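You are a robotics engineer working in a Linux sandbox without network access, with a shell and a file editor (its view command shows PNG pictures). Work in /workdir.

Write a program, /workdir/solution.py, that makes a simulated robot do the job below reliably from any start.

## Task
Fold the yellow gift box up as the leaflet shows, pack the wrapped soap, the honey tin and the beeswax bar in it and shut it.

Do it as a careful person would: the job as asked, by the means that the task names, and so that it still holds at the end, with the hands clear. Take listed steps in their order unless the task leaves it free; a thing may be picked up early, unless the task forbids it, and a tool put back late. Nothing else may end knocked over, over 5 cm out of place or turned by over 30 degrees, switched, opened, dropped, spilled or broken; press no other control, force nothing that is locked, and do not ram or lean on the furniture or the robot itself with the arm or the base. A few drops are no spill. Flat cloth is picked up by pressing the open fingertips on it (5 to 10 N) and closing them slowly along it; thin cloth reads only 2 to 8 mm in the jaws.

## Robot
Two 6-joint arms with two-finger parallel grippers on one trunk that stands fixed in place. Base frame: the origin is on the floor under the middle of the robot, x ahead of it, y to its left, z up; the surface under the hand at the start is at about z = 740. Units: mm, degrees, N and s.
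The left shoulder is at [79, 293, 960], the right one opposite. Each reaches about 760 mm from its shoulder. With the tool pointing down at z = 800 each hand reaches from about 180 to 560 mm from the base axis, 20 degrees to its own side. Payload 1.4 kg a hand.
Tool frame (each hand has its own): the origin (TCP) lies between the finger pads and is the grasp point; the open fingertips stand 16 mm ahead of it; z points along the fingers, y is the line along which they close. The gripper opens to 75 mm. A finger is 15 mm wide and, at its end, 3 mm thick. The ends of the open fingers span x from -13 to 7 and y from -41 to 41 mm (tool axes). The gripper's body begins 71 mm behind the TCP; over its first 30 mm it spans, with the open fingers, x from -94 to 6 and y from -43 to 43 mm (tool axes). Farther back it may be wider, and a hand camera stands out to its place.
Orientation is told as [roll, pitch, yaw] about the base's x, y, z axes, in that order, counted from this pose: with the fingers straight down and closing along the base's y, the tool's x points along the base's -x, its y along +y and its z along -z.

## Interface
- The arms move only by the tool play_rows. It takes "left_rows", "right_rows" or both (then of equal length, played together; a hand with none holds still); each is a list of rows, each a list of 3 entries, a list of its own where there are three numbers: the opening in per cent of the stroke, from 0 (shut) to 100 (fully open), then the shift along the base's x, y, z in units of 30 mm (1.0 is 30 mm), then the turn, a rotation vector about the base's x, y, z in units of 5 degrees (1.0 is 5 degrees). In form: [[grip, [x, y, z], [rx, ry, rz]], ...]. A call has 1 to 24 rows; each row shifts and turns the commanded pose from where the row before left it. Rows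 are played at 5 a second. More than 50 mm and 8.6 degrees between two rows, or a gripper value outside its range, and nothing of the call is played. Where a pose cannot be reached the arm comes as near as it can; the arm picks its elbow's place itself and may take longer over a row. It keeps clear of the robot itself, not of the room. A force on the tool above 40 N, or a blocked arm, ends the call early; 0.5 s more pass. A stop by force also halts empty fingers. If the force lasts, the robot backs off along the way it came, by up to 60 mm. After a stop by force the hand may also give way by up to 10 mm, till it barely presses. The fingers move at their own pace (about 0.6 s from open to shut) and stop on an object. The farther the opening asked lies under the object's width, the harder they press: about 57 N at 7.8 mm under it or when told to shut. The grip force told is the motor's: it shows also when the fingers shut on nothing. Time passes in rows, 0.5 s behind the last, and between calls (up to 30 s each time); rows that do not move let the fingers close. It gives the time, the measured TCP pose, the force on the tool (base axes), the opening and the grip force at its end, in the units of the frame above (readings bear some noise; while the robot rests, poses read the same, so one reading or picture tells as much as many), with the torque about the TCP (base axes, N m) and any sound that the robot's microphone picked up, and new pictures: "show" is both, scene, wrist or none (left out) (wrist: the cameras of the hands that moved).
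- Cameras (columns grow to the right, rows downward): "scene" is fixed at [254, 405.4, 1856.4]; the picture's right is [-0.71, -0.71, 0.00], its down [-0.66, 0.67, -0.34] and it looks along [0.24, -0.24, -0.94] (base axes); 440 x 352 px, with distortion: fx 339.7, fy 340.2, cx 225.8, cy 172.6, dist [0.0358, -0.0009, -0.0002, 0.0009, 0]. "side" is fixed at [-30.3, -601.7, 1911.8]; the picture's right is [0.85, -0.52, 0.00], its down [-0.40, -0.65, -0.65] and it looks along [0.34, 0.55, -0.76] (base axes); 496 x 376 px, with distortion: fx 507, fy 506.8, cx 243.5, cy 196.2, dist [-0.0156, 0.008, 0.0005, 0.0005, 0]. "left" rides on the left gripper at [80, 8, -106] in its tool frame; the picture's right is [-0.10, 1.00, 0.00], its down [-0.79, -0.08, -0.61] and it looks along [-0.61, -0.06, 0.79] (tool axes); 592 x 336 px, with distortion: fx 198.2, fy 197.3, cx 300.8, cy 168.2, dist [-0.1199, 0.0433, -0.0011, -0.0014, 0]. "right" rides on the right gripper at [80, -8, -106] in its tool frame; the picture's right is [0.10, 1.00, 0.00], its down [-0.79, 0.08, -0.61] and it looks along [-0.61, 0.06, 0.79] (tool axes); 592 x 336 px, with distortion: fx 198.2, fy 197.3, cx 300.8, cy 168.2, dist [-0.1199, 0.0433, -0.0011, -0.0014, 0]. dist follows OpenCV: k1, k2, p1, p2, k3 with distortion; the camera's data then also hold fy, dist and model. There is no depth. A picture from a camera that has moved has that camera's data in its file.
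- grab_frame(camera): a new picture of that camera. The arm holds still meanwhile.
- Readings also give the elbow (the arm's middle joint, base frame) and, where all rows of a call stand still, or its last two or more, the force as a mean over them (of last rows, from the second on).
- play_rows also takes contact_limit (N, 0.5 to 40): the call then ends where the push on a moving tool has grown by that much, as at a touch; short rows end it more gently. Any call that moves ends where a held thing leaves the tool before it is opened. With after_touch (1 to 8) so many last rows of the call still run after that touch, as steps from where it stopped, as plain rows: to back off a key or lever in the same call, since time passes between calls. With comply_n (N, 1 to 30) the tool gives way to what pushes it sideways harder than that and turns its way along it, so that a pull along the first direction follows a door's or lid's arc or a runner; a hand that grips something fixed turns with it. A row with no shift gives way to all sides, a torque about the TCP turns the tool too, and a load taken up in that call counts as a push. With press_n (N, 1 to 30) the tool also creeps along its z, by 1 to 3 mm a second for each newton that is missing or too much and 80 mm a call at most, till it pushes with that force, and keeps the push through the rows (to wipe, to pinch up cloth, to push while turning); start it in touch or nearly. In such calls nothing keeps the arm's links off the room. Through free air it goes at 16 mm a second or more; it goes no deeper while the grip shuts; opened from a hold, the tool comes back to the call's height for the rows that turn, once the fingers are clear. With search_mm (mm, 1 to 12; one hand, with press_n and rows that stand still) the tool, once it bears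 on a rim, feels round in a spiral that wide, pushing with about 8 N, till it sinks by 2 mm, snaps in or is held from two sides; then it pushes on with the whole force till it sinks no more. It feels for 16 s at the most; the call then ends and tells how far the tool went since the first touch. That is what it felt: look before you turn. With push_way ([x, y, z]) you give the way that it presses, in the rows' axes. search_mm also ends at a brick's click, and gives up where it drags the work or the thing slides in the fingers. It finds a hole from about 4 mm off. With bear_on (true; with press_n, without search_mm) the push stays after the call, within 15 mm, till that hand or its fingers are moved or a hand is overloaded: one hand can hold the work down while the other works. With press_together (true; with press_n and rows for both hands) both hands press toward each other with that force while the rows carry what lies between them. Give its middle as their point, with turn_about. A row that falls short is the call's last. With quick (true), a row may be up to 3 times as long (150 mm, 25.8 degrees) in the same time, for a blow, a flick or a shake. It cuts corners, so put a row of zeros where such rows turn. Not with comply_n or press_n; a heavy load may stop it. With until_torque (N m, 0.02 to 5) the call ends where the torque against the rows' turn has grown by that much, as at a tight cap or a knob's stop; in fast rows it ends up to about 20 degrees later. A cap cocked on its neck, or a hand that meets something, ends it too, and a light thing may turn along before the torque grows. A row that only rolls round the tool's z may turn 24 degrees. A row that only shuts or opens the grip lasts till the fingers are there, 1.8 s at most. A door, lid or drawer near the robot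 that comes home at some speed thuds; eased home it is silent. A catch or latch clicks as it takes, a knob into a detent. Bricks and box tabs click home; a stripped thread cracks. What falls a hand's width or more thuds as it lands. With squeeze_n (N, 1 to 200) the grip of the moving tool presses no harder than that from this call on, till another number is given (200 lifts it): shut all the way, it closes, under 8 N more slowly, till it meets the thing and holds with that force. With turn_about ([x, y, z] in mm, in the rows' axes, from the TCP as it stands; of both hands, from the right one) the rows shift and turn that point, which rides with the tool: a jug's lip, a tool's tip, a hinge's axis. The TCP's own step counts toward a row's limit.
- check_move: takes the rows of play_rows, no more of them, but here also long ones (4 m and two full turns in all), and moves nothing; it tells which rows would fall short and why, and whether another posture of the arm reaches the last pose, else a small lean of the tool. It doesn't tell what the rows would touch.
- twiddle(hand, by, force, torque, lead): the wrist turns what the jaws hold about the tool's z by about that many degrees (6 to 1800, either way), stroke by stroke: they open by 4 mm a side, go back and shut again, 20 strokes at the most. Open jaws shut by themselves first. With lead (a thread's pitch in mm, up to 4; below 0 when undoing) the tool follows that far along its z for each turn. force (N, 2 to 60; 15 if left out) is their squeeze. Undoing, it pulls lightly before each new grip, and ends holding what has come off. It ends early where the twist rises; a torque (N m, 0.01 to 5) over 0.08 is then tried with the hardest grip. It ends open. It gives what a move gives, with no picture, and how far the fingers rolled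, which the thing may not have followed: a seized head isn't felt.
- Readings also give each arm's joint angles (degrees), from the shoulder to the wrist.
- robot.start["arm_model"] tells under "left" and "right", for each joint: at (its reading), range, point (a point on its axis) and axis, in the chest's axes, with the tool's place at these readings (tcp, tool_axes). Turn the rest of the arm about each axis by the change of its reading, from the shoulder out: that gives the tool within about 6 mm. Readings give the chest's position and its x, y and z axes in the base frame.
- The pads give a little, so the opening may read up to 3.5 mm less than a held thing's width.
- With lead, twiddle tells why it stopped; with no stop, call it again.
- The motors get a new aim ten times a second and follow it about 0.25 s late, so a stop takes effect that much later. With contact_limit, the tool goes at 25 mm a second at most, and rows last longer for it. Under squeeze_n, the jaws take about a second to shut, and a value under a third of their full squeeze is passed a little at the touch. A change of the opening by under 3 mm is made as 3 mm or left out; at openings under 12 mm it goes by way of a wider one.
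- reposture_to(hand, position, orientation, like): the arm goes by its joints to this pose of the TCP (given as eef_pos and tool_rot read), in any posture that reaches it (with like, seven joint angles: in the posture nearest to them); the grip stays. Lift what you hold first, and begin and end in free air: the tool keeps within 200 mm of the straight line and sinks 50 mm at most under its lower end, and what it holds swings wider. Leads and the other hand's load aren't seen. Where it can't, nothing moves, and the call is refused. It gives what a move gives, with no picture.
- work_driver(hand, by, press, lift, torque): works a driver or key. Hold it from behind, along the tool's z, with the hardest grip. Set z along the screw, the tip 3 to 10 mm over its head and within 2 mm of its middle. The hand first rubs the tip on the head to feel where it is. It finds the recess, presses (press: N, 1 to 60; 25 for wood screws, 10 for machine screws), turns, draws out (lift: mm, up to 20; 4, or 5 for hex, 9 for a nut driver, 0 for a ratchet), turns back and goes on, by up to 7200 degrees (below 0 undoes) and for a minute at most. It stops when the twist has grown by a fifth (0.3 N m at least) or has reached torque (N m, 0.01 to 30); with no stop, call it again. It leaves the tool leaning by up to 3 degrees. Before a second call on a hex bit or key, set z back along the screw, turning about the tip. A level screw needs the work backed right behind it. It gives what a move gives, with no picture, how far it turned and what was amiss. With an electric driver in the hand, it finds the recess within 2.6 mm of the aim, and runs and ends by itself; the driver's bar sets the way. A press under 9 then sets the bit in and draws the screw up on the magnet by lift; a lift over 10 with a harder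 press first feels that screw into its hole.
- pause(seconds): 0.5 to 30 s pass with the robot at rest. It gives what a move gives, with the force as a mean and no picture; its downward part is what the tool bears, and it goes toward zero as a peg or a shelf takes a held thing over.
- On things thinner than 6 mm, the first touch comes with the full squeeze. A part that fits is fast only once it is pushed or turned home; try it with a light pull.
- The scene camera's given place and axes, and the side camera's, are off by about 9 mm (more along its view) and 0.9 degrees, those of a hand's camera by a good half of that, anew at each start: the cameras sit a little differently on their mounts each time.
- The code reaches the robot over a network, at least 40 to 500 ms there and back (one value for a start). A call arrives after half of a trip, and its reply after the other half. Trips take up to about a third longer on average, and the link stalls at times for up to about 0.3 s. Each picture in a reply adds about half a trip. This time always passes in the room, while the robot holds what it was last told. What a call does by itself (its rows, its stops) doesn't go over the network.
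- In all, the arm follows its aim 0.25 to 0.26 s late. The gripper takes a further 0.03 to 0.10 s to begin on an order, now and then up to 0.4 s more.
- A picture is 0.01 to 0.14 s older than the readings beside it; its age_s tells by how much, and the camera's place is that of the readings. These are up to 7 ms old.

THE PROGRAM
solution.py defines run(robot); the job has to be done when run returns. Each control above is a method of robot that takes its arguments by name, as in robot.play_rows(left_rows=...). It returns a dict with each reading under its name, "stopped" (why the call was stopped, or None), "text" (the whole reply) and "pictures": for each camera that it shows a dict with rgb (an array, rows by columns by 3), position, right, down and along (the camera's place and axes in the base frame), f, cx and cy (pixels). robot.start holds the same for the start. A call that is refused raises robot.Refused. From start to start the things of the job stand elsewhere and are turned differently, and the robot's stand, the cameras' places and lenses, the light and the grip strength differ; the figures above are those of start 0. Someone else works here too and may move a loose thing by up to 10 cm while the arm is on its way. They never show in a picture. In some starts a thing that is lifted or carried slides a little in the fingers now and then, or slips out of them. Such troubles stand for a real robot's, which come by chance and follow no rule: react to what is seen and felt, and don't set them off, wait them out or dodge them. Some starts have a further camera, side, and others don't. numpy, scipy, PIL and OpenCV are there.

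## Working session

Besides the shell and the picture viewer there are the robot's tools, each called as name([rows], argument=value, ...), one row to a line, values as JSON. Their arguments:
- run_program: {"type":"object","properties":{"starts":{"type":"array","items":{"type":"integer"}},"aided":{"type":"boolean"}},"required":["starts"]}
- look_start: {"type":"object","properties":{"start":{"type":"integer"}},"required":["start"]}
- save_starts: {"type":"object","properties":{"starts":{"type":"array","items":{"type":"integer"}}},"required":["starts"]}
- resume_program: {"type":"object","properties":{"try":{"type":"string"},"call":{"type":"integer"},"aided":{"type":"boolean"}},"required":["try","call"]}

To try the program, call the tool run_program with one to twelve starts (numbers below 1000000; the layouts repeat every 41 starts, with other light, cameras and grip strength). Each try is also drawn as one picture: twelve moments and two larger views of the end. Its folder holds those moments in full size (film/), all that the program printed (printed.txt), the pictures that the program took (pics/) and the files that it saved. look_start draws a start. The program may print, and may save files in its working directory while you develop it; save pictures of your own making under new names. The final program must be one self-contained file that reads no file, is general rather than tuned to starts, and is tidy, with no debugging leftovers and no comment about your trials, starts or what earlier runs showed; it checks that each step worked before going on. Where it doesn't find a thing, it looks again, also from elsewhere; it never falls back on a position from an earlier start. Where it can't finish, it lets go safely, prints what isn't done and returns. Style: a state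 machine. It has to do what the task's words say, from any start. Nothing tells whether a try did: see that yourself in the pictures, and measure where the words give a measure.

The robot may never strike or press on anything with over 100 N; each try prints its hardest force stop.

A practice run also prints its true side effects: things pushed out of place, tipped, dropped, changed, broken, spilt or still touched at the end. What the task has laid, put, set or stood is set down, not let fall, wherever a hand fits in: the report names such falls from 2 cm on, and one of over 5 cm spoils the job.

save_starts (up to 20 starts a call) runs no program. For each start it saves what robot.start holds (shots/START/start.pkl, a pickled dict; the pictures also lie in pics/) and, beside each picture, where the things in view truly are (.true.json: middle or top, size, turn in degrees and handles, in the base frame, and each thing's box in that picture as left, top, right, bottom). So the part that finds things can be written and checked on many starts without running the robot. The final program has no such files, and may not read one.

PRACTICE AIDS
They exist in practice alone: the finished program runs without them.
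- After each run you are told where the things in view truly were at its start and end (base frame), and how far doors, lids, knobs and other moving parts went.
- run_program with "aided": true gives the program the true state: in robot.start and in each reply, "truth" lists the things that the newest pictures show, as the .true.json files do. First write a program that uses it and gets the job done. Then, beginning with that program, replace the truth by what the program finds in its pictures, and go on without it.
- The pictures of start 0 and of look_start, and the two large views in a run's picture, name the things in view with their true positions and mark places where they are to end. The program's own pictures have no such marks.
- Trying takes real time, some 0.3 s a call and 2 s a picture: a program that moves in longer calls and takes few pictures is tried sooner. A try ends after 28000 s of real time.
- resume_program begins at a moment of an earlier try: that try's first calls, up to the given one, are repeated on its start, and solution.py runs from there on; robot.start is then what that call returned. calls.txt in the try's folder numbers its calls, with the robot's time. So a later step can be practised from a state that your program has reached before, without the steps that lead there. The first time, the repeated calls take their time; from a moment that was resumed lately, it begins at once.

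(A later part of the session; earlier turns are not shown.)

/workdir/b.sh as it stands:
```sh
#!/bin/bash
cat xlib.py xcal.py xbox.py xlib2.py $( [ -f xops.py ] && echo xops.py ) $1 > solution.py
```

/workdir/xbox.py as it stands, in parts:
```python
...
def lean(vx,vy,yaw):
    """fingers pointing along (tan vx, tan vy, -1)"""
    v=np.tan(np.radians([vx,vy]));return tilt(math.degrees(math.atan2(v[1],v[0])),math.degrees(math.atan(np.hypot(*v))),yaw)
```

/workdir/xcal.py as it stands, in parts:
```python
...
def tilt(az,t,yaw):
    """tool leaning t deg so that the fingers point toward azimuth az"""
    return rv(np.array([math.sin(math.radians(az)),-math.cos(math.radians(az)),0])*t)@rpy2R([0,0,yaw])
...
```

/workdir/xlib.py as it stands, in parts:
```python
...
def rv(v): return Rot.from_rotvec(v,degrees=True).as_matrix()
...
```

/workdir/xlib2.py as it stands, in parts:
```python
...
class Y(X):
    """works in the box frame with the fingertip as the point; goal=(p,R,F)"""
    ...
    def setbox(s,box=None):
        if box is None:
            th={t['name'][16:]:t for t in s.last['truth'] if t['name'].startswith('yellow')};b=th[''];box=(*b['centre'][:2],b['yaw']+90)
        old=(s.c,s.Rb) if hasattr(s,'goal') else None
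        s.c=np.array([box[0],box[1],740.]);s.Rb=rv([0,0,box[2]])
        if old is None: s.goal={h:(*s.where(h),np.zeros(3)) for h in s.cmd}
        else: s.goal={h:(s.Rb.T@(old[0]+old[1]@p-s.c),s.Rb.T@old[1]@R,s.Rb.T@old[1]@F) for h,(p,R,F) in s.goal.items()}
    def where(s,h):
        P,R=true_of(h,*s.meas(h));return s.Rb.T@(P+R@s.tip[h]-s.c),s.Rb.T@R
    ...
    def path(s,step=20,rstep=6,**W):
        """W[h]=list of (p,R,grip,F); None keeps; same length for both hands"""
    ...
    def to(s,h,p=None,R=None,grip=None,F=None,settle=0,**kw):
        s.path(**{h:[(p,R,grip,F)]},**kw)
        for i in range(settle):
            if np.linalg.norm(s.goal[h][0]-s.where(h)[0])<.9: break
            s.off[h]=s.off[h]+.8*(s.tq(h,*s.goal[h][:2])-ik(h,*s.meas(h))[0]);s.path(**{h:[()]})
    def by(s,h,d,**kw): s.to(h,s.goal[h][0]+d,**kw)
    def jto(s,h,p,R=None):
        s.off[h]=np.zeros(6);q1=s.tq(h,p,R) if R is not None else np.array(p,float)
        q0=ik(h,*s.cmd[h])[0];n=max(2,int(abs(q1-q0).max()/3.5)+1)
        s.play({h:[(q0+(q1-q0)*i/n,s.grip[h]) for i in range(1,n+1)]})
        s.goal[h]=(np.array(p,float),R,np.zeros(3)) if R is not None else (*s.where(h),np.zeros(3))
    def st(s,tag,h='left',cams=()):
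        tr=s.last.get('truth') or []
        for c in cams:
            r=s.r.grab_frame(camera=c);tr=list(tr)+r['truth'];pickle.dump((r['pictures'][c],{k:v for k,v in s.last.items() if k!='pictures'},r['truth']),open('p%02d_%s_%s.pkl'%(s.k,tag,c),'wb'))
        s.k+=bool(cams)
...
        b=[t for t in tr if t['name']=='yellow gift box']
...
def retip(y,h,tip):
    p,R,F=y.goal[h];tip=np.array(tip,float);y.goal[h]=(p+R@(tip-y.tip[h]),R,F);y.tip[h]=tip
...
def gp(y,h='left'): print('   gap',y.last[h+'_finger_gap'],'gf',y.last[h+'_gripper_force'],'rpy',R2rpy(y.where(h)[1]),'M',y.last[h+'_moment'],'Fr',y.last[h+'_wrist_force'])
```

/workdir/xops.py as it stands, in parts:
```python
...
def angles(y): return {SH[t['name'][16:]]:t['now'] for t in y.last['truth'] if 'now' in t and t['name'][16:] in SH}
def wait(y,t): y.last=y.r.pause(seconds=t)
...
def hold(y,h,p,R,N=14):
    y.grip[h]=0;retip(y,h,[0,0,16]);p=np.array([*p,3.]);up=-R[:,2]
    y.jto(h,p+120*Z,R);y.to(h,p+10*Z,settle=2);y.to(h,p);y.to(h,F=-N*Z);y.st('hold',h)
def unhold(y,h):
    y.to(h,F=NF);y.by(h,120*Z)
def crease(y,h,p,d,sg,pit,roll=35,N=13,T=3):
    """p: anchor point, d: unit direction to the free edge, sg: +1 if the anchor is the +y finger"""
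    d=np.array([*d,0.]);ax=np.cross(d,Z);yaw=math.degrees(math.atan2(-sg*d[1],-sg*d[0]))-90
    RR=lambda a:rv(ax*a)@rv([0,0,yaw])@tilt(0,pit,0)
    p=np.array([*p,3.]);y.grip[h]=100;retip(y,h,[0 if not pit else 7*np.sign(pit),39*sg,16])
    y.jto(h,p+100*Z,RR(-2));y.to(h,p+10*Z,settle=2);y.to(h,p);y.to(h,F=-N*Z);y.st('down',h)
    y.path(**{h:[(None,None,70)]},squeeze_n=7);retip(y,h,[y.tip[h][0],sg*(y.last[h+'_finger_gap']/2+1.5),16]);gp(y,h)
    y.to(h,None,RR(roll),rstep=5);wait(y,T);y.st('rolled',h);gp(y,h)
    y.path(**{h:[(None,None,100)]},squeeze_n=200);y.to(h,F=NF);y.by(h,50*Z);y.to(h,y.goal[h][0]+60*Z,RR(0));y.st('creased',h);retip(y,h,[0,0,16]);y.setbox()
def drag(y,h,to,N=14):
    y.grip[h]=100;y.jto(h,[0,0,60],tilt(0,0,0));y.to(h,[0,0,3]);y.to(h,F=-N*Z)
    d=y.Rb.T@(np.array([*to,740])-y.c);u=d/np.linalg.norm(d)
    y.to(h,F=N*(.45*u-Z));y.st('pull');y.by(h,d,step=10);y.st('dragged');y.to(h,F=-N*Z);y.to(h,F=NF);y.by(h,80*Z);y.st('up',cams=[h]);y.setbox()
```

```bash
cd /workdir; python - <<'EOF'
s=open('xops.py').read()
a=s.index('def crease');b=s.index('def drag')
s=s[:a]+'''def adopt(y,h):
    y.off[h]=np.zeros(6);y.goal[h]=(*y.where(h),y.goal[h][2])
def crease(y,h,p,d,sg,pit,roll=35,N=15,T=3):
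    """p: anchor point, d: unit direction to the free edge, sg: +1 if the anchor is the +y finger"""
    d=np.array([*d,0.]);ax=np.cross(d,Z);yaw=math.degrees(math.atan2(-sg*d[1],-sg*d[0]))-90
    R=rv(ax*-2.2)@rv([0,0,yaw])@tilt(0,pit,0);tx=0 if not pit else 7*np.sign(pit)
    p=np.array([*p,1.5])+39*d;y.grip[h]=100;retip(y,h,[tx,0,16])
    y.jto(h,p+100*Z,R);y.to(h,p+10*Z,settle=2);y.to(h,p);y.to(h,F=-N*Z);y.st('down',h);gp(y,h)
    adopt(y,h);retip(y,h,[tx,31*sg,16]);y.to(h);gp(y,h)
    for i in range(3):
        g=y.last[h+'_finger_gap'];y.path(**{h:[(None,None,76)]},squeeze_n=8);gp(y,h)
        if y.last[h+'_finger_gap']>g-1: break
    retip(y,h,[tx,sg*(y.last[h+'_finger_gap']/2+1.5),16]);R=y.goal[h][1]
    y.to(h,None,rv(ax*6)@R,rstep=2);y.st('start',h);gp(y,h)
    y.to(h,None,rv(ax*roll)@R,rstep=4);wait(y,T);y.st('rolled',h);gp(y,h)
    y.path(**{h:[(None,None,100)]},squeeze_n=200);y.to(h,F=NF);y.by(h,50*Z);y.to(h,y.goal[h][0]+60*Z,R);y.st('creased',h);retip(y,h,[0,0,16]);y.setbox()
'''+s[b:]
open('xops.py','w').write(s)
EOF
cat > e9.py <<'EOF'
def run(robot):
    y=Y(robot);h='left';y.setbox()
    crease(y,h,(-55,35),(-1,0),1,0,34)
    assert angles(y)['F']>5
    y.grip[h]=0
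    R=lambda t:lean(t,-15,70)
    def P(a,r=62):
        t=math.radians(a);return np.array([-51.5-r*math.cos(t)-5*math.sin(t),35,2+r*math.sin(t)-3*math.cos(t)])
    y.jto(h,[-142,35,80],R(25))
    hold(y,'right',(28,-25),tilt(85,45,0));y.setbox()
    y.to(h,[-140,35,6],settle=2);y.st('before')
    y.to(h,[-116,35,5]);y.st('in')
    y.path(left=[([-112,35,15],),([-105,35,30],),(P(50),R(25))]);y.st('50')
    y.path(left=[(P(a),R(max(0,(110-a)/2.4))) for a in(65,80,95,110,125)]);y.st('125')
    y.to(h,P(137),F=[3,0,-3]);y.st('135');wait(y,8);y.st('135')
    y.to(h,F=NF);y.path(left=[(P(a),) for a in(120,100,80)]+[([-100,35,110],)]);y.st('front',cams=[h])
    unhold(y,'right');y.st('end')
EOF
./b.sh e9.py; sed -n 7,11p runs/016_start0/calls.txt
```

```text
7 12.1 s play_rows
8 13.6 s play_rows
9 13.8 s grab_frame
10 19.4 s play_rows
11 21.1 s play_rows
```

```bash
cd /workdir; ls; cat b.sh; cat e9.py
```

```text
b.sh
cal1.pkl
cal1.py
cal2.pkl
cal2.py
cal3.py
dump0.py
e1.py
e2.py
e3.py
e4.py
e5.py
e6.py
e7.py
e8.py
e9.py
fing.pkl
fing.py
geo0.py
handview.py
kin.py
lay.py
leaf.py
mont.py
o1.py
outl.py
outl2.py
pics
reach.py
runs
shots
solution.py
start0
stiff.py
tri.py
v
xbox.py
xcal.py
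xlib.py
xlib2.py
xops.py
#!/bin/bash
cat xlib.py xcal.py xbox.py xlib2.py $( [ -f xops.py ] && echo xops.py ) $1 > solution.py
def run(robot):
    y=Y(robot);h='left';y.setbox()
    crease(y,h,(-55,35),(-1,0),1,0,34)
    assert angles(y)['F']>5
    y.grip[h]=0
    R=lambda t:lean(t,-15,70)
    def P(a,r=62):
        t=math.radians(a);return np.array([-51.5-r*math.cos(t)-5*math.sin(t),35,2+r*math.sin(t)-3*math.cos(t)])
    y.jto(h,[-142,35,80],R(25))
    hold(y,'right',(28,-25),tilt(85,45,0));y.setbox()
    y.to(h,[-140,35,6],settle=2);y.st('before')
    y.to(h,[-116,35,5]);y.st('in')
    y.path(left=[([-112,35,15],),([-105,35,30],),(P(50),R(25))]);y.st('50')
    y.path(left=[(P(a),R(max(0,(110-a)/2.4))) for a in(65,80,95,110,125)]);y.st('125')
    y.to(h,P(137),F=[3,0,-3]);y.st('135');wait(y,8);y.st('135')
    y.to(h,F=NF);y.path(left=[(P(a),) for a in(120,100,80)]+[([-100,35,110],)]);y.st('front',cams=[h])
    unhold(y,'right');y.st('end')
```

```bash
cd /workdir; cat xlib.py xcal.py xbox.py
```

```text
import numpy as np, cv2, pickle, math
from scipy.spatial.transform import Rotation as Rot
np.set_printoptions(precision=1,suppress=True,linewidth=200)
R0=np.diag([-1.,1,-1])
def rpy2R(r): return Rot.from_euler('xyz',r,degrees=True).as_matrix()@R0
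def R2rpy(R): return Rot.from_matrix(R@R0).as_euler('xyz',degrees=True)
def rv(v): return Rot.from_rotvec(v,degrees=True).as_matrix()
def logR(R): return Rot.from_matrix(R).as_rotvec(degrees=True)
class X:
    def __init__(s,robot):
        s.r=robot; s.last=robot.start; s.cmd={}; s.grip={}; s.n=0
        for h in('left','right'):
            s.cmd[h]=s.meas(h); s.grip[h]=min(100,s.last[h+'_finger_gap']/.75)
    def meas(s,h): return np.array(s.last[h+'_eef_pos'],float), rpy2R(s.last[h+'_tool_rot'])
    def show(s,tag=''):
        for h in('left','right'):
            p,R=s.meas(h)
            print(tag,'t',s.last['t'],h,'pos',p,'rot',R2rpy(R),'err',p-s.cmd[h][0],logR(R@s.cmd[h][1].T),'F',s.last[h+'_wrist_force'],'gap',s.last[h+'_finger_gap'],s.last['stopped'] or '')
    def go(s,left=None,right=None,step=30,rstep=7,n=None,**kw):
        T={h:t for h,t in(('left',left),('right',right)) if t is not None}
        N=1
        D={}
        for h,t in T.items():
            p=s.cmd[h][0] if t[0] is None else np.array(t[0],float)
            R=s.cmd[h][1] if t[1] is None else (np.array(t[1]) if np.ndim(t[1])==2 else rpy2R(t[1]))
            if len(t)>2: s.grip[h]=t[2]
            D[h]=(p-s.cmd[h][0],logR(R@s.cmd[h][1].T)); s.cmd[h]=(p,R)
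            N=max(N,math.ceil(np.linalg.norm(D[h][0])/step),math.ceil(np.linalg.norm(D[h][1])/rstep))
        N=n or N
        left=N
        while left>0:
            k=min(24,left); left-=k
            a={h+'_rows':[[float(s.grip[h]),(D[h][0]/N/30).tolist(),(D[h][1]/N/5).tolist()]]*k for h in T}
            s.last=s.r.play_rows(**a,**kw)
            if s.last['stopped']: print('STOP',s.last['text']); break
        return s.last
    def pic(s,cam,name):
        r=s.r.grab_frame(camera=cam); p=r['pictures'][cam]
        pickle.dump((p,{k:v for k,v in s.last.items() if k!='pictures'},r.get('truth')),open(name+'.pkl','wb'))
        return p
def ik(h,p,R):
    """joint angles (6) and margin (deg; <0 unreachable)"""
    sg=1 if h=='left' else -1
    W=np.asarray(p,float)-166.5*R[:,2]-44*R[:,0]-[60,300*sg,960]
    az=math.atan2(W[1],W[0]); u=np.array([math.cos(az),math.sin(az),0]); n=np.array([-u[1],u[0],0])
    z=R[:,2]; pitch=math.atan2(-z@u,-z[2]); roll=math.asin(np.clip(z@n,-1,1))
    d=-math.sin(pitch)*u-math.cos(pitch)*np.array([0,0,1.]); J=W-73.8*d
    r,zz=J@u-20,J[2]; L=math.hypot(r,zz); L1,L2=264,252.2
    c=(L1*L1+L*L-L2*L2)/(2*L1*L)
    over=L-(L1+L2)
    a=math.acos(np.clip(c,-1,1)); q2=math.atan2(r,zz)-a
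    e=np.array([r-L1*math.sin(q2),zz-L1*math.cos(q2)])
    q3=math.degrees(math.atan2(e[0],e[1])-q2)+13.76; q2=math.degrees(q2)
    q4=math.degrees(pitch)+180-q2-q3
    x0=-math.cos(pitch)*u+math.sin(pitch)*np.array([0,0,1.])
    q6=-math.degrees(math.atan2(np.cross(x0,R[:,0])@z,x0@R[:,0]))
    q=np.array([-sg*math.degrees(az),q2,q3,q4,90+sg*math.degrees(roll),sg*q6])
    lo=np.array([-148,-88,25,-88,2,-118]);hi=np.array([173,118,175,88,178,118])
    return q,min((q-lo).min(),(hi-q).min(),-over if over>0 else 99)
def cam_model(p):
    K=np.array([[p['f'],0,p['cx']],[0,p['fy'],p['cy']],[0,0,1]]); Rc=np.array([p['right'],p['down'],p['along']])
    U,_,V=np.linalg.svd(Rc); return K,np.array(p['dist']),U@V,np.array(p['position'])
def proj(P,K,D,Rc,C):
    Q=(np.atleast_2d(P)-C)@Rc.T; x=Q[:,:2]/Q[:,2:]; r2=(x**2).sum(1,keepdims=True)
    xd=x*(1+D[0]*r2+D[1]*r2**2)+np.c_[2*D[2]*x[:,0]*x[:,1]+D[3]*(r2[:,0]+2*x[:,0]**2),D[2]*(r2[:,0]+2*x[:,1]**2)+2*D[3]*x[:,0]*x[:,1]]
    return xd*[K[0,0],K[1,1]]+K[:2,2]
def rays(uv,K,D,Rc):
    x=cv2.undistortPointsIter(np.float64(uv).reshape(-1,1,2),K,D,None,None,(3,50,1e-9)).reshape(-1,2)
    d=np.c_[x,np.ones(len(x))]@Rc
    return d/np.linalg.norm(d,axis=1,keepdims=True)
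CAL={'dq': [[-0.861, -0.76, 0.914, 1.7, 1.948, -1.921], [-0.372, -0.579, 0.824, 1.901, 0.885, -5.936], [0.153, -0.94, 0.468, 3.739, -1.391, 3.831], [-1.064, -0.597, 1.24, 1.083, 3.566, -1.008], [-0.601, -0.158, 0.967, 0.849, 1.524, 0.794], [-0.176, -0.237, -0.127, 0.51, 1.0, -1.081]], 'base': [[9.979, -1.789, -4.519], [4.894, -0.186, -12.031], [14.737, 5.74, -6.011], [4.93, -2.209, -5.837], [6.765, -0.606, -2.82], [2.674, -0.427, -4.249]], 'tilt': [[-0.201, -1.373], [0.825, -2.353], [0.016, -0.623], [0.362, -1.548], [-0.057, -1.656], [0.392, -1.138]], 'sag': [[0.0, 0.089, 0.042, 1.018, 1.911, 0.0], [0.0, 0.113, 0.002, 0.335, 2.069, 0.0], [0.0, 0.085, -0.041, 0.899, 0.731, 0.0], [0.0, 0.103, -0.005, 0.205, 1.146, 0.0], [0.0, 0.086, 0.018, 0.759, 1.654, 0.0], [0.0, 0.055, 0.187, 0.193, 1.521, 0.0]]}
def chain(h,q):
    sg=1 if h=='left' else -1
    Rz=rv([0,0,-sg*q[0]]);n=Rz[:,1];p0=np.array([60,300*sg,960.]);p1=p0+Rz@[20,0,0]
    p2=p1+Rz@rv([0,q[1],0])@[0,0,264];p3=p2+Rz@rv([0,q[1]+q[2]-13.76,0])@[0,0,252.2]
    R=Rz@rv([0,q[1]+q[2]+q[3]-180,0]);p4=p3+R@[0,0,-73.8];a5=R[:,0];R=R@rv([sg*(q[4]-90),0,0])
    return np.array([p0,p1,p2,p3,p4,p4]),np.array([[0,0,1.],n,n,n,a5,R[:,2]]),R
def grav(h,q):
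    P,A,R=chain(h,q)
    ms=[(1.47,(P[1]+P[2])/2,1),(.98,(P[2]+P[3])/2,2),(.47,P[3]*.4+P[4]*.6,3),(.4,P[4],4),(.7,P[4]-70*R[:,2],5)]
    return np.array([sum(np.cross(c-P[j],[0,0,-9.81e-3*m])@A[j] for m,c,k in ms if k>=j) for j in range(6)])
def tilt(az,t,yaw):
    """tool leaning t deg so that the fingers point toward azimuth az"""
    return rv(np.array([math.sin(math.radians(az)),-math.cos(math.radians(az)),0])*t)@rpy2R([0,0,yaw])
def fk(h,q):
    sg=1 if h=='left' else -1
    Rz=rv([0,0,-sg*q[0]]);p=np.array([60,300*sg,960.])+Rz@[20,0,0]
    p=p+Rz@rv([0,q[1],0])@[0,0,264];p=p+Rz@rv([0,q[1]+q[2]-13.76,0])@[0,0,252.2]
    R=Rz@rv([0,q[1]+q[2]+q[3]-180,0]);p=p+R@[0,0,-73.8]
    R=R@rv([sg*(q[4]-90),0,0])@rv([0,0,sg*q[5]])@R0
    return p+R@[44,0,166.5],R
def _pan():
    P={'base':(None,None,None,[(-51.5,-88.3),(51.5,-88.3),(51.5,88.3),(-51.5,88.3)]),
     'F':('base',(-51.5,0),(-1,0),[(-51.5,-84.9),(-51.5,84.9),(-125,84.9),(-125,10),(-118,7),(-115,0),(-118,-7),(-125,-10),(-125,-84.9)]),
     'B':('base',(51.5,0),(1,0),[(51.5,-84.9),(124.7,-84.9),(124.7,84.9),(51.5,84.9)]),
     'Lid':('B',(124.7,0),(1,0),[(124.7,-77),(224,-77),(224,77),(124.7,77)]),
     'Tk':('Lid',(224,0),(1,0),[(224,-73),(277,-71),(287,-63),(291,-52),(291,52),(287,63),(277,71),(224,73)])}
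    for n,s in(('L',1),('R',-1)):
        m=lambda pts,a=1:[(a*x,s*y) for x,y in pts]
        ear=[(53.5,84.9),(53.5,126),(58,132),(106,132),(121.5,108),(122.5,84.9)]
        P[n+'Fe']=('F',(0,s*84.9),(0,s),m(ear,-1));P[n+'Be']=('B',(0,s*84.9),(0,s),m(ear))
        P[n+'W']=('Lid',(0,s*77),(0,s),m([(127,77),(127,86),(137,111),(153,130),(168,140),(186,141.5),(193,140),(214,80),(215,77)]))
        P[n+'O']=('base',(0,s*88.3),(0,s),m([(-52.5,88.3),(52.5,88.3),(52.5,161.4),(-52.5,161.4)]))
        P[n+'T']=(n+'O',(0,s*161.4),(0,s),m([(-52.5,161.4),(52.5,161.4),(52.5,168.1),(-52.5,168.1)]))
        P[n+'I']=(n+'T',(0,s*168.1),(0,s),m([(-48,168.1),(48,168.1),(46,240),(-46,240)]))
    return P
PAN=_pan()
def frames(a):
    T={}
    for n,(par,pt,d,_) in PAN.items():
        if par is None: T[n]=(np.eye(3),np.array([0,0,1.5]));continue
        R=rv(np.cross([*d,0],[0,0,1.])*a.get(n,0));p=np.array([*pt,0.]);Rp,tp=T[par];T[n]=(Rp@R,tp+Rp@(p-R@p))
    return T
def onp(a,n,x,y,z=0): R,t=frames(a)[n];return R@[x,y,z]+t
def cloud(h,gap):
    C={};zs=np.arange(16,-56,-6.);th=np.interp(-zs,[-16,13,55],[3,7,24]);xf=np.interp(-zs,[-16,17,50,55],[-8,-22,-47,-60])
    C['fing']=np.array([(x,s*(gap/2+t*k),z) for z,t,f in zip(zs,th,xf) for x in np.linspace(f,7,3) for k in(0,1) for s in(1,-1) if z<0])
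    C['tip']=np.array([(x,s*(gap/2+t*k),z) for z,t,f in zip(zs,th,xf) for x in np.linspace(f,7,3) for k in(0,1) for s in(1,-1) if z>=0])
    g=lambda X,Y_,Z:np.array(np.meshgrid(X,Y_,Z)).reshape(3,-1).T
    C['body']=np.r_[g(np.linspace(-94,6,11),np.linspace(-43,43,9),[-71,-85,-100]),g(np.linspace(-94,7,11),np.array([-1,-.5,.5,1])*(gap/2+24),[-60,-68]),
      np.array([(-44+29*math.cos(a),29*math.sin(a),z) for a in np.arange(0,6.2,.5) for z in range(-110,-210,-15)])]
    s=8 if h=='left' else -8
    C['cam']=np.r_[g([66,80,96],s+np.array([-21,0,21]),[-102,-115,-128]),g(np.arange(-10,70,10),[s-6,s+6],[-120])]
    return C
def clear(h,p,R,gap,a,tip=(0,0,16)):
    """least distance of each hand part to each panel (box frame)"""
    T=frames(a);out={}
    for part,Q in cloud(h,gap).items():
        Q=(Q-tip)@R.T+p;out[part,'table']=Q[:,2].min()
        for n,(Rn,tn) in T.items():
            L=(Q-tn)@Rn;V=np.array(PAN[n][3],float);E=np.roll(V,-1,0)-V;W=L[:,None,:2]-V
            u=np.clip((W*E).sum(2)/(E*E).sum(1),0,1);d=np.linalg.norm(W-u[...,None]*E,axis=2).min(1)
            cr=((W[...,1]>0)!=(np.roll(W[...,1],-1,1)>0))&(W[...,0]<E[:,0]*W[...,1]/np.where(E[:,1]==0,1e-9,E[:,1]))
            d[cr.sum(1)%2==1]=0;out[part,n]=np.hypot(d,L[:,2]).min()-1.5
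    return out
def near(o,lim=8,skip=('tip',)): return ' '.join('%s/%s:%d'%(*k,v) for k,v in o.items() if v<lim and k[0] not in skip)
def margin(h,box,p,R,tip=(0,0,16)):
    Rb=rv([0,0,box[2]]);R=Rb@R;return ik(h,np.array([box[0],box[1],740])+Rb@np.array(p,float)-R@np.array(tip,float),R)[1]
def caps(h,box,p,R,tip=(0,0,16)):
    """arm as spheres (x,y,z,r) in the base frame"""
    Rb=rv([0,0,box[2]]);R=Rb@R;P=np.array([box[0],box[1],740])+Rb@np.array(p,float)-R@np.array(tip,float)
    q=ik(h,P,R)[0];J,A,_=chain(h,q);S=[]
    def seg(a,b,r,n=5): S.extend([*(a+(b-a)*t),r] for t in np.linspace(0,1,n))
    seg(J[1],J[2],45,7);seg(J[2],J[3],40,7);seg(J[3],J[4],38,3);u=A[4]
    seg(J[4],J[4]+65*u,35,3);seg(P+R@[-44,0,-190],P+R@[-44,0,-100],32,4)
    for yy in(-25,25): seg(P+R@[-76,yy,-82],P+R@[-12,yy,-82],27,3)
    seg(P+R@[0,0,-118],P+R@[80,0,-115],12,4);seg(P+R@[80,-10,-115],P+R@[80,10,-115],22,2);seg(P+R@[0,0,8],P+R@[-18,0,-45],12,3)
    return np.array(S)
def apart(a,b): return (np.linalg.norm(a[:,None,:3]-b[None,:,:3],axis=2)-a[:,None,3]-b[None,:,3]).min()
def lean(vx,vy,yaw):
    """fingers pointing along (tan vx, tan vy, -1)"""
    v=np.tan(np.radians([vx,vy]));return tilt(math.degrees(math.atan2(v[1],v[0])),math.degrees(math.atan(np.hypot(*v))),yaw)
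```

```bash
cd /workdir; cat xlib2.py xops.py; cat o1.py; cat mont.py
```

```text
def true_of(h,P,R,st=0):
    g=2*st+(h=='right');q=ik(h,P,R)[0];Pj,A,_=chain(h,q);dq=np.array(CAL['dq'][g])+np.array(CAL['sag'][g])*grav(h,q)
    for j in range(5,-1,-1): r=rv(A[j]*dq[j]);R=r@R;P=Pj[j]+r@(P-Pj[j])
    r=rv([*CAL['tilt'][g],0]);return Pj[0]+r@(P-Pj[0])+CAL['base'][g],r@R
def read_of(h,P,R):
    p,r=P,R
    for i in range(4): a,b=true_of(h,p,r);p=p+P-a;r=R@b.T@r
    return p,r
SH={'front wall':'F','back wall':'B','right outer wall':'RO','left outer wall':'LO','right wall top':'RT','left wall top':'LT','right inner wall':'RI','left inner wall':'LI','right front ear':'RFe','left front ear':'LFe','right back ear':'RBe','left back ear':'LBe','lid':'Lid','tuck flap':'Tk','right lid wing':'RW','left lid wing':'LW'}

KP=np.array([80,80,80,12,10,10.])
def jac(h,q,pt):
    P,A,_=chain(h,q);sg=1 if h=='left' else -1;A=A*np.array([-sg,1,1,1,sg,sg])[:,None]
    return np.cross(A,pt-P).T/1000
class Y(X):
    """works in the box frame with the fingertip as the point; goal=(p,R,F)"""
    def __init__(s,robot,box=(371,201,-10)):
        X.__init__(s,robot)
        if robot.start['t']>0:
            for h in s.cmd: s.last=robot.reposture_to(hand=h,position=list(robot.start[h+'_eef_pos']),orientation=list(robot.start[h+'_tool_rot']))
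            s.last['truth']=s.last.get('truth') or robot.start['truth']
        s.tip={h:np.array([0,0,16.]) for h in s.cmd};s.k=0;s.setbox(box);s.off={h:np.zeros(6) for h in s.cmd}
    def setbox(s,box=None):
        if box is None:
            th={t['name'][16:]:t for t in s.last['truth'] if t['name'].startswith('yellow')};b=th[''];box=(*b['centre'][:2],b['yaw']+90)
        old=(s.c,s.Rb) if hasattr(s,'goal') else None
        s.c=np.array([box[0],box[1],740.]);s.Rb=rv([0,0,box[2]])
        if old is None: s.goal={h:(*s.where(h),np.zeros(3)) for h in s.cmd}
        else: s.goal={h:(s.Rb.T@(old[0]+old[1]@p-s.c),s.Rb.T@old[1]@R,s.Rb.T@old[1]@F) for h,(p,R,F) in s.goal.items()}
    def where(s,h):
        P,R=true_of(h,*s.meas(h));return s.Rb.T@(P+R@s.tip[h]-s.c),s.Rb.T@R
    def force(s,h):
        P,R=s.meas(h);q=ik(h,P,R)[0];J=jac(h,q,P+R@s.tip[h]);e=np.radians(ik(h,*s.cmd[h])[0]-q);w=1/np.array([.25,.6,.4,.05,.05,.04])
        return s.Rb.T@np.linalg.lstsq(J.T*w[:,None],KP*e*w,rcond=None)[0]
    def tq(s,h,p,R,F=np.zeros(3)):
        R=s.Rb@R;pt=s.c+s.Rb@np.array(p,float);q,m=ik(h,*read_of(h,pt-R@s.tip[h],R))
        q=q+np.degrees(jac(h,q,pt).T@(s.Rb@F)/KP)
        if m<0 or ik(h,*fk(h,q))[1]<0: raise RuntimeError('UNREACH %s %s %s'%(h,p,q))
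        return q
    def play(s,Q,**kw):
        rows={h:[] for h in Q}
        for h in Q:
            for q,g in Q[h]:
                P,R=fk(h,q);rows[h].append([float(g),((P-s.cmd[h][0])/30).tolist(),(logR(R@s.cmd[h][1].T)/5).tolist()]);s.cmd[h]=(P,R)
        for i in range(0,len(rows[h]),24):
            s.last=s.r.play_rows(**{h+'_rows':rows[h][i:i+24] for h in Q},**kw)
            t=[l for l in s.last['text'].split('\n') if not l.startswith(('t:','left_','right_','chest','left joints','right joints','truth'))]
            if t: print('TEXT',t)
            if 'now the measured' in s.last['text']:
                for hh in Q: s.cmd[hh]=s.meas(hh)
                break
    def path(s,step=20,rstep=6,**W):
        """W[h]=list of (p,R,grip,F); None keeps; same length for both hands"""
        kw={k:W.pop(k) for k in list(W) if k not in('left','right')}
        Q={h:[] for h in W}
        for i in range(len(next(iter(W.values())))):
            N=1;T={}
            for h in W:
                w=list(W[h][i])+[None]*4;g=s.goal[h];T[h]=[g[j] if v is None else np.array(v,float) for j,v in enumerate((w[0],w[1],w[3]))]
                if w[2] is not None: s.grip[h]=w[2]
                N=max(N,math.ceil(np.linalg.norm(T[h][0]-g[0])/step),math.ceil(np.linalg.norm(logR(T[h][1]@g[1].T))/rstep),math.ceil(np.linalg.norm(T[h][2]-g[2])/2.5))
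            for k in range(1,N+1):
                for h in W:
                    g=s.goal[h];t=T[h];a=k/N
                    Q[h].append((s.tq(h,g[0]+(t[0]-g[0])*a,rv(logR(t[1]@g[1].T)*a)@g[1],g[2]+(t[2]-g[2])*a)+s.off[h],s.grip[h]))
            s.goal.update(T)
        s.play(Q,**kw)
    def to(s,h,p=None,R=None,grip=None,F=None,settle=0,**kw):
        s.path(**{h:[(p,R,grip,F)]},**kw)
        for i in range(settle):
            if np.linalg.norm(s.goal[h][0]-s.where(h)[0])<.9: break
            s.off[h]=s.off[h]+.8*(s.tq(h,*s.goal[h][:2])-ik(h,*s.meas(h))[0]);s.path(**{h:[()]})
    def by(s,h,d,**kw): s.to(h,s.goal[h][0]+d,**kw)
    def jto(s,h,p,R=None):
        s.off[h]=np.zeros(6);q1=s.tq(h,p,R) if R is not None else np.array(p,float)
        q0=ik(h,*s.cmd[h])[0];n=max(2,int(abs(q1-q0).max()/3.5)+1)
        s.play({h:[(q0+(q1-q0)*i/n,s.grip[h]) for i in range(1,n+1)]})
        s.goal[h]=(np.array(p,float),R,np.zeros(3)) if R is not None else (*s.where(h),np.zeros(3))
    def st(s,tag,h='left',cams=()):
        tr=s.last.get('truth') or []
        for c in cams:
            r=s.r.grab_frame(camera=c);tr=list(tr)+r['truth'];pickle.dump((r['pictures'][c],{k:v for k,v in s.last.items() if k!='pictures'},r['truth']),open('p%02d_%s_%s.pkl'%(s.k,tag,c),'wb'))
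        s.k+=bool(cams)
        a={SH[t['name'][16:]]:round(t['now'],1) for t in tr if 'now' in t and t['name'][16:] in SH}
        b=[t for t in tr if t['name']=='yellow gift box']
        print(tag,h[0],s.where(h)[0],'goal',s.goal[h][0],'F',s.force(h),' '.join('%s=%.1f'%kv for kv in sorted(a.items()) if abs(kv[1])>.3), (*map(int,b[-1]['centre']),int(b[-1]['yaw']+90),b[-1]['tilt']) if b else '')
def retip(y,h,tip):
    p,R,F=y.goal[h];tip=np.array(tip,float);y.goal[h]=(p+R@(tip-y.tip[h]),R,F);y.tip[h]=tip
def ang(y,n): return [t for t in y.last['truth'] if t['name']=='yellow gift box '+n][0]['now']
def gp(y,h='left'): print('   gap',y.last[h+'_finger_gap'],'gf',y.last[h+'_gripper_force'],'rpy',R2rpy(y.where(h)[1]),'M',y.last[h+'_moment'],'Fr',y.last[h+'_wrist_force'])
Z=np.array([0,0,1.]);NF=np.zeros(3)
def angles(y): return {SH[t['name'][16:]]:t['now'] for t in y.last['truth'] if 'now' in t and t['name'][16:] in SH}
def wait(y,t): y.last=y.r.pause(seconds=t)
def park(y,h,g=0):
    y.grip[h]=g;retip(y,h,[0,0,16]);sg=1 if h=='left' else -1
    y.jto(h,y.Rb.T@(np.array([300,330*sg,990])-y.c),y.Rb.T@tilt(0,0,0))
def hold(y,h,p,R,N=14):
    y.grip[h]=0;retip(y,h,[0,0,16]);p=np.array([*p,3.]);up=-R[:,2]
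    y.jto(h,p+120*Z,R);y.to(h,p+10*Z,settle=2);y.to(h,p);y.to(h,F=-N*Z);y.st('hold',h)
def unhold(y,h):
    y.to(h,F=NF);y.by(h,120*Z)
def adopt(y,h):
    y.off[h]=np.zeros(6);y.goal[h]=(*y.where(h),y.goal[h][2])
def crease(y,h,p,d,sg,pit,roll=35,N=15,T=3):
    """p: anchor point, d: unit direction to the free edge, sg: +1 if the anchor is the +y finger"""
    d=np.array([*d,0.]);ax=np.cross(d,Z);yaw=math.degrees(math.atan2(-sg*d[1],-sg*d[0]))-90
    R=rv(ax*-2.2)@rv([0,0,yaw])@tilt(0,pit,0);tx=0 if not pit else 7*np.sign(pit)
    p=np.array([*p,1.5])+39*d;y.grip[h]=100;retip(y,h,[tx,0,16])
    y.jto(h,p+100*Z,R);y.to(h,p+10*Z,settle=2);y.to(h,p);y.to(h,F=-N*Z);y.st('down',h);gp(y,h)
    adopt(y,h);retip(y,h,[tx,31*sg,16]);y.to(h);gp(y,h)
    for i in range(3):
        g=y.last[h+'_finger_gap'];y.path(**{h:[(None,None,76)]},squeeze_n=8);gp(y,h)
        if y.last[h+'_finger_gap']>g-1: break
    retip(y,h,[tx,sg*(y.last[h+'_finger_gap']/2+1.5),16]);R=y.goal[h][1]
    y.to(h,None,rv(ax*6)@R,rstep=2);y.st('start',h);gp(y,h)
    y.to(h,None,rv(ax*roll)@R,rstep=4);wait(y,T);y.st('rolled',h);gp(y,h)
    y.path(**{h:[(None,None,100)]},squeeze_n=200);y.to(h,F=NF);y.by(h,50*Z);y.to(h,y.goal[h][0]+60*Z,R);y.st('creased',h);retip(y,h,[0,0,16]);y.setbox()
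def drag(y,h,to,N=14):
    y.grip[h]=100;y.jto(h,[0,0,60],tilt(0,0,0));y.to(h,[0,0,3]);y.to(h,F=-N*Z)
    d=y.Rb.T@(np.array([*to,740])-y.c);u=d/np.linalg.norm(d)
    y.to(h,F=N*(.45*u-Z));y.st('pull');y.by(h,d,step=10);y.st('dragged');y.to(h,F=-N*Z);y.to(h,F=NF);y.by(h,80*Z);y.st('up',cams=[h]);y.setbox()
for f in('xlib','xcal','xbox'): exec(open(f+'.py').read())
b=(405,179,-9)
print('fail case',apart(caps('left',b,[-56,35,66],tilt(0,0,-90)),caps('right',b,[25,-30,3],tilt(70,35,60))))
boxes=[(405,179,-9),(400,100,0),(400,280,-25),(420,330,-20),(400,230,15)]
def P(a,r=62):
    t=math.radians(a);return np.array([-51.5-r*math.cos(t)-4*math.sin(t),35,2+r*math.sin(t)-3*math.cos(t)])
for RH in((70,45,0),(70,45,-30),(90,45,0),(60,50,-20)):
  for ly,yaw in((0,70),(-20,70),(-30,60)):
    print(RH,ly,yaw,[[int(min(margin('left',b,P(a),lean(t,ly,yaw)) for a,t in((5,25),(135,0)))),int(margin('right',b,[25,-25,3],tilt(*RH))),int(min(apart(caps('left',b,P(a),lean(t,ly,yaw)),caps('right',b,[25,-25,3],tilt(*RH))) for a,t in((5,25),(90,10),(135,0))))] for b in boxes],near(clear('right',[25,-25,3],tilt(*RH),0,{'F':135})))
import sys,pickle,cv2,numpy as np,glob
def load(f):
    if f.endswith('.png'): return cv2.imread(f)
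    return pickle.load(open(f,'rb'))[0]['rgb'][...,::-1].copy()
def mont(files,out='v/m.png',cols=3,scale=1.0,gamma=1,crop=None):
    ims=[]
    for f in files:
        im=load(f)
        if crop: im=im[crop[1]:crop[3],crop[0]:crop[2]]
        im=(255*(im/255.)**gamma).astype(np.uint8)
        im=cv2.resize(im,None,fx=scale,fy=scale,interpolation=cv2.INTER_CUBIC)
        cv2.putText(im,f.split('/')[-1].rsplit('.',1)[0],(4,16),0,.55,(255,0,0),2); ims.append(im)
    h=max(i.shape[0] for i in ims);w=max(i.shape[1] for i in ims)
    rows=-(-len(ims)//cols); o=np.zeros((rows*h,cols*w,3),np.uint8)
    for k,i in enumerate(ims): o[k//cols*h:k//cols*h+i.shape[0],k%cols*w:k%cols*w+i.shape[1]]=i
    cv2.imwrite(out,o)
if __name__=='__main__':
    import argparse
    a=argparse.ArgumentParser();a.add_argument('names',nargs='+');a.add_argument('-r',default=None);a.add_argument('-c',type=int,default=3);a.add_argument('-s',type=float,default=1);a.add_argument('-g',type=float,default=1);a.add_argument('-o',default='v/m.png');a.add_argument('-k',default=None)
    a=a.parse_args(); r=sorted(glob.glob('runs/%s*'%(a.r or '')))[-1]
    fs=[]
    for n in a.names: fs+=sorted(glob.glob(r+'/'+n+('' if n.endswith('.png') else '.pkl')))
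    mont(fs,a.o,a.c,a.s,a.g,eval(a.k) if a.k else None)
```

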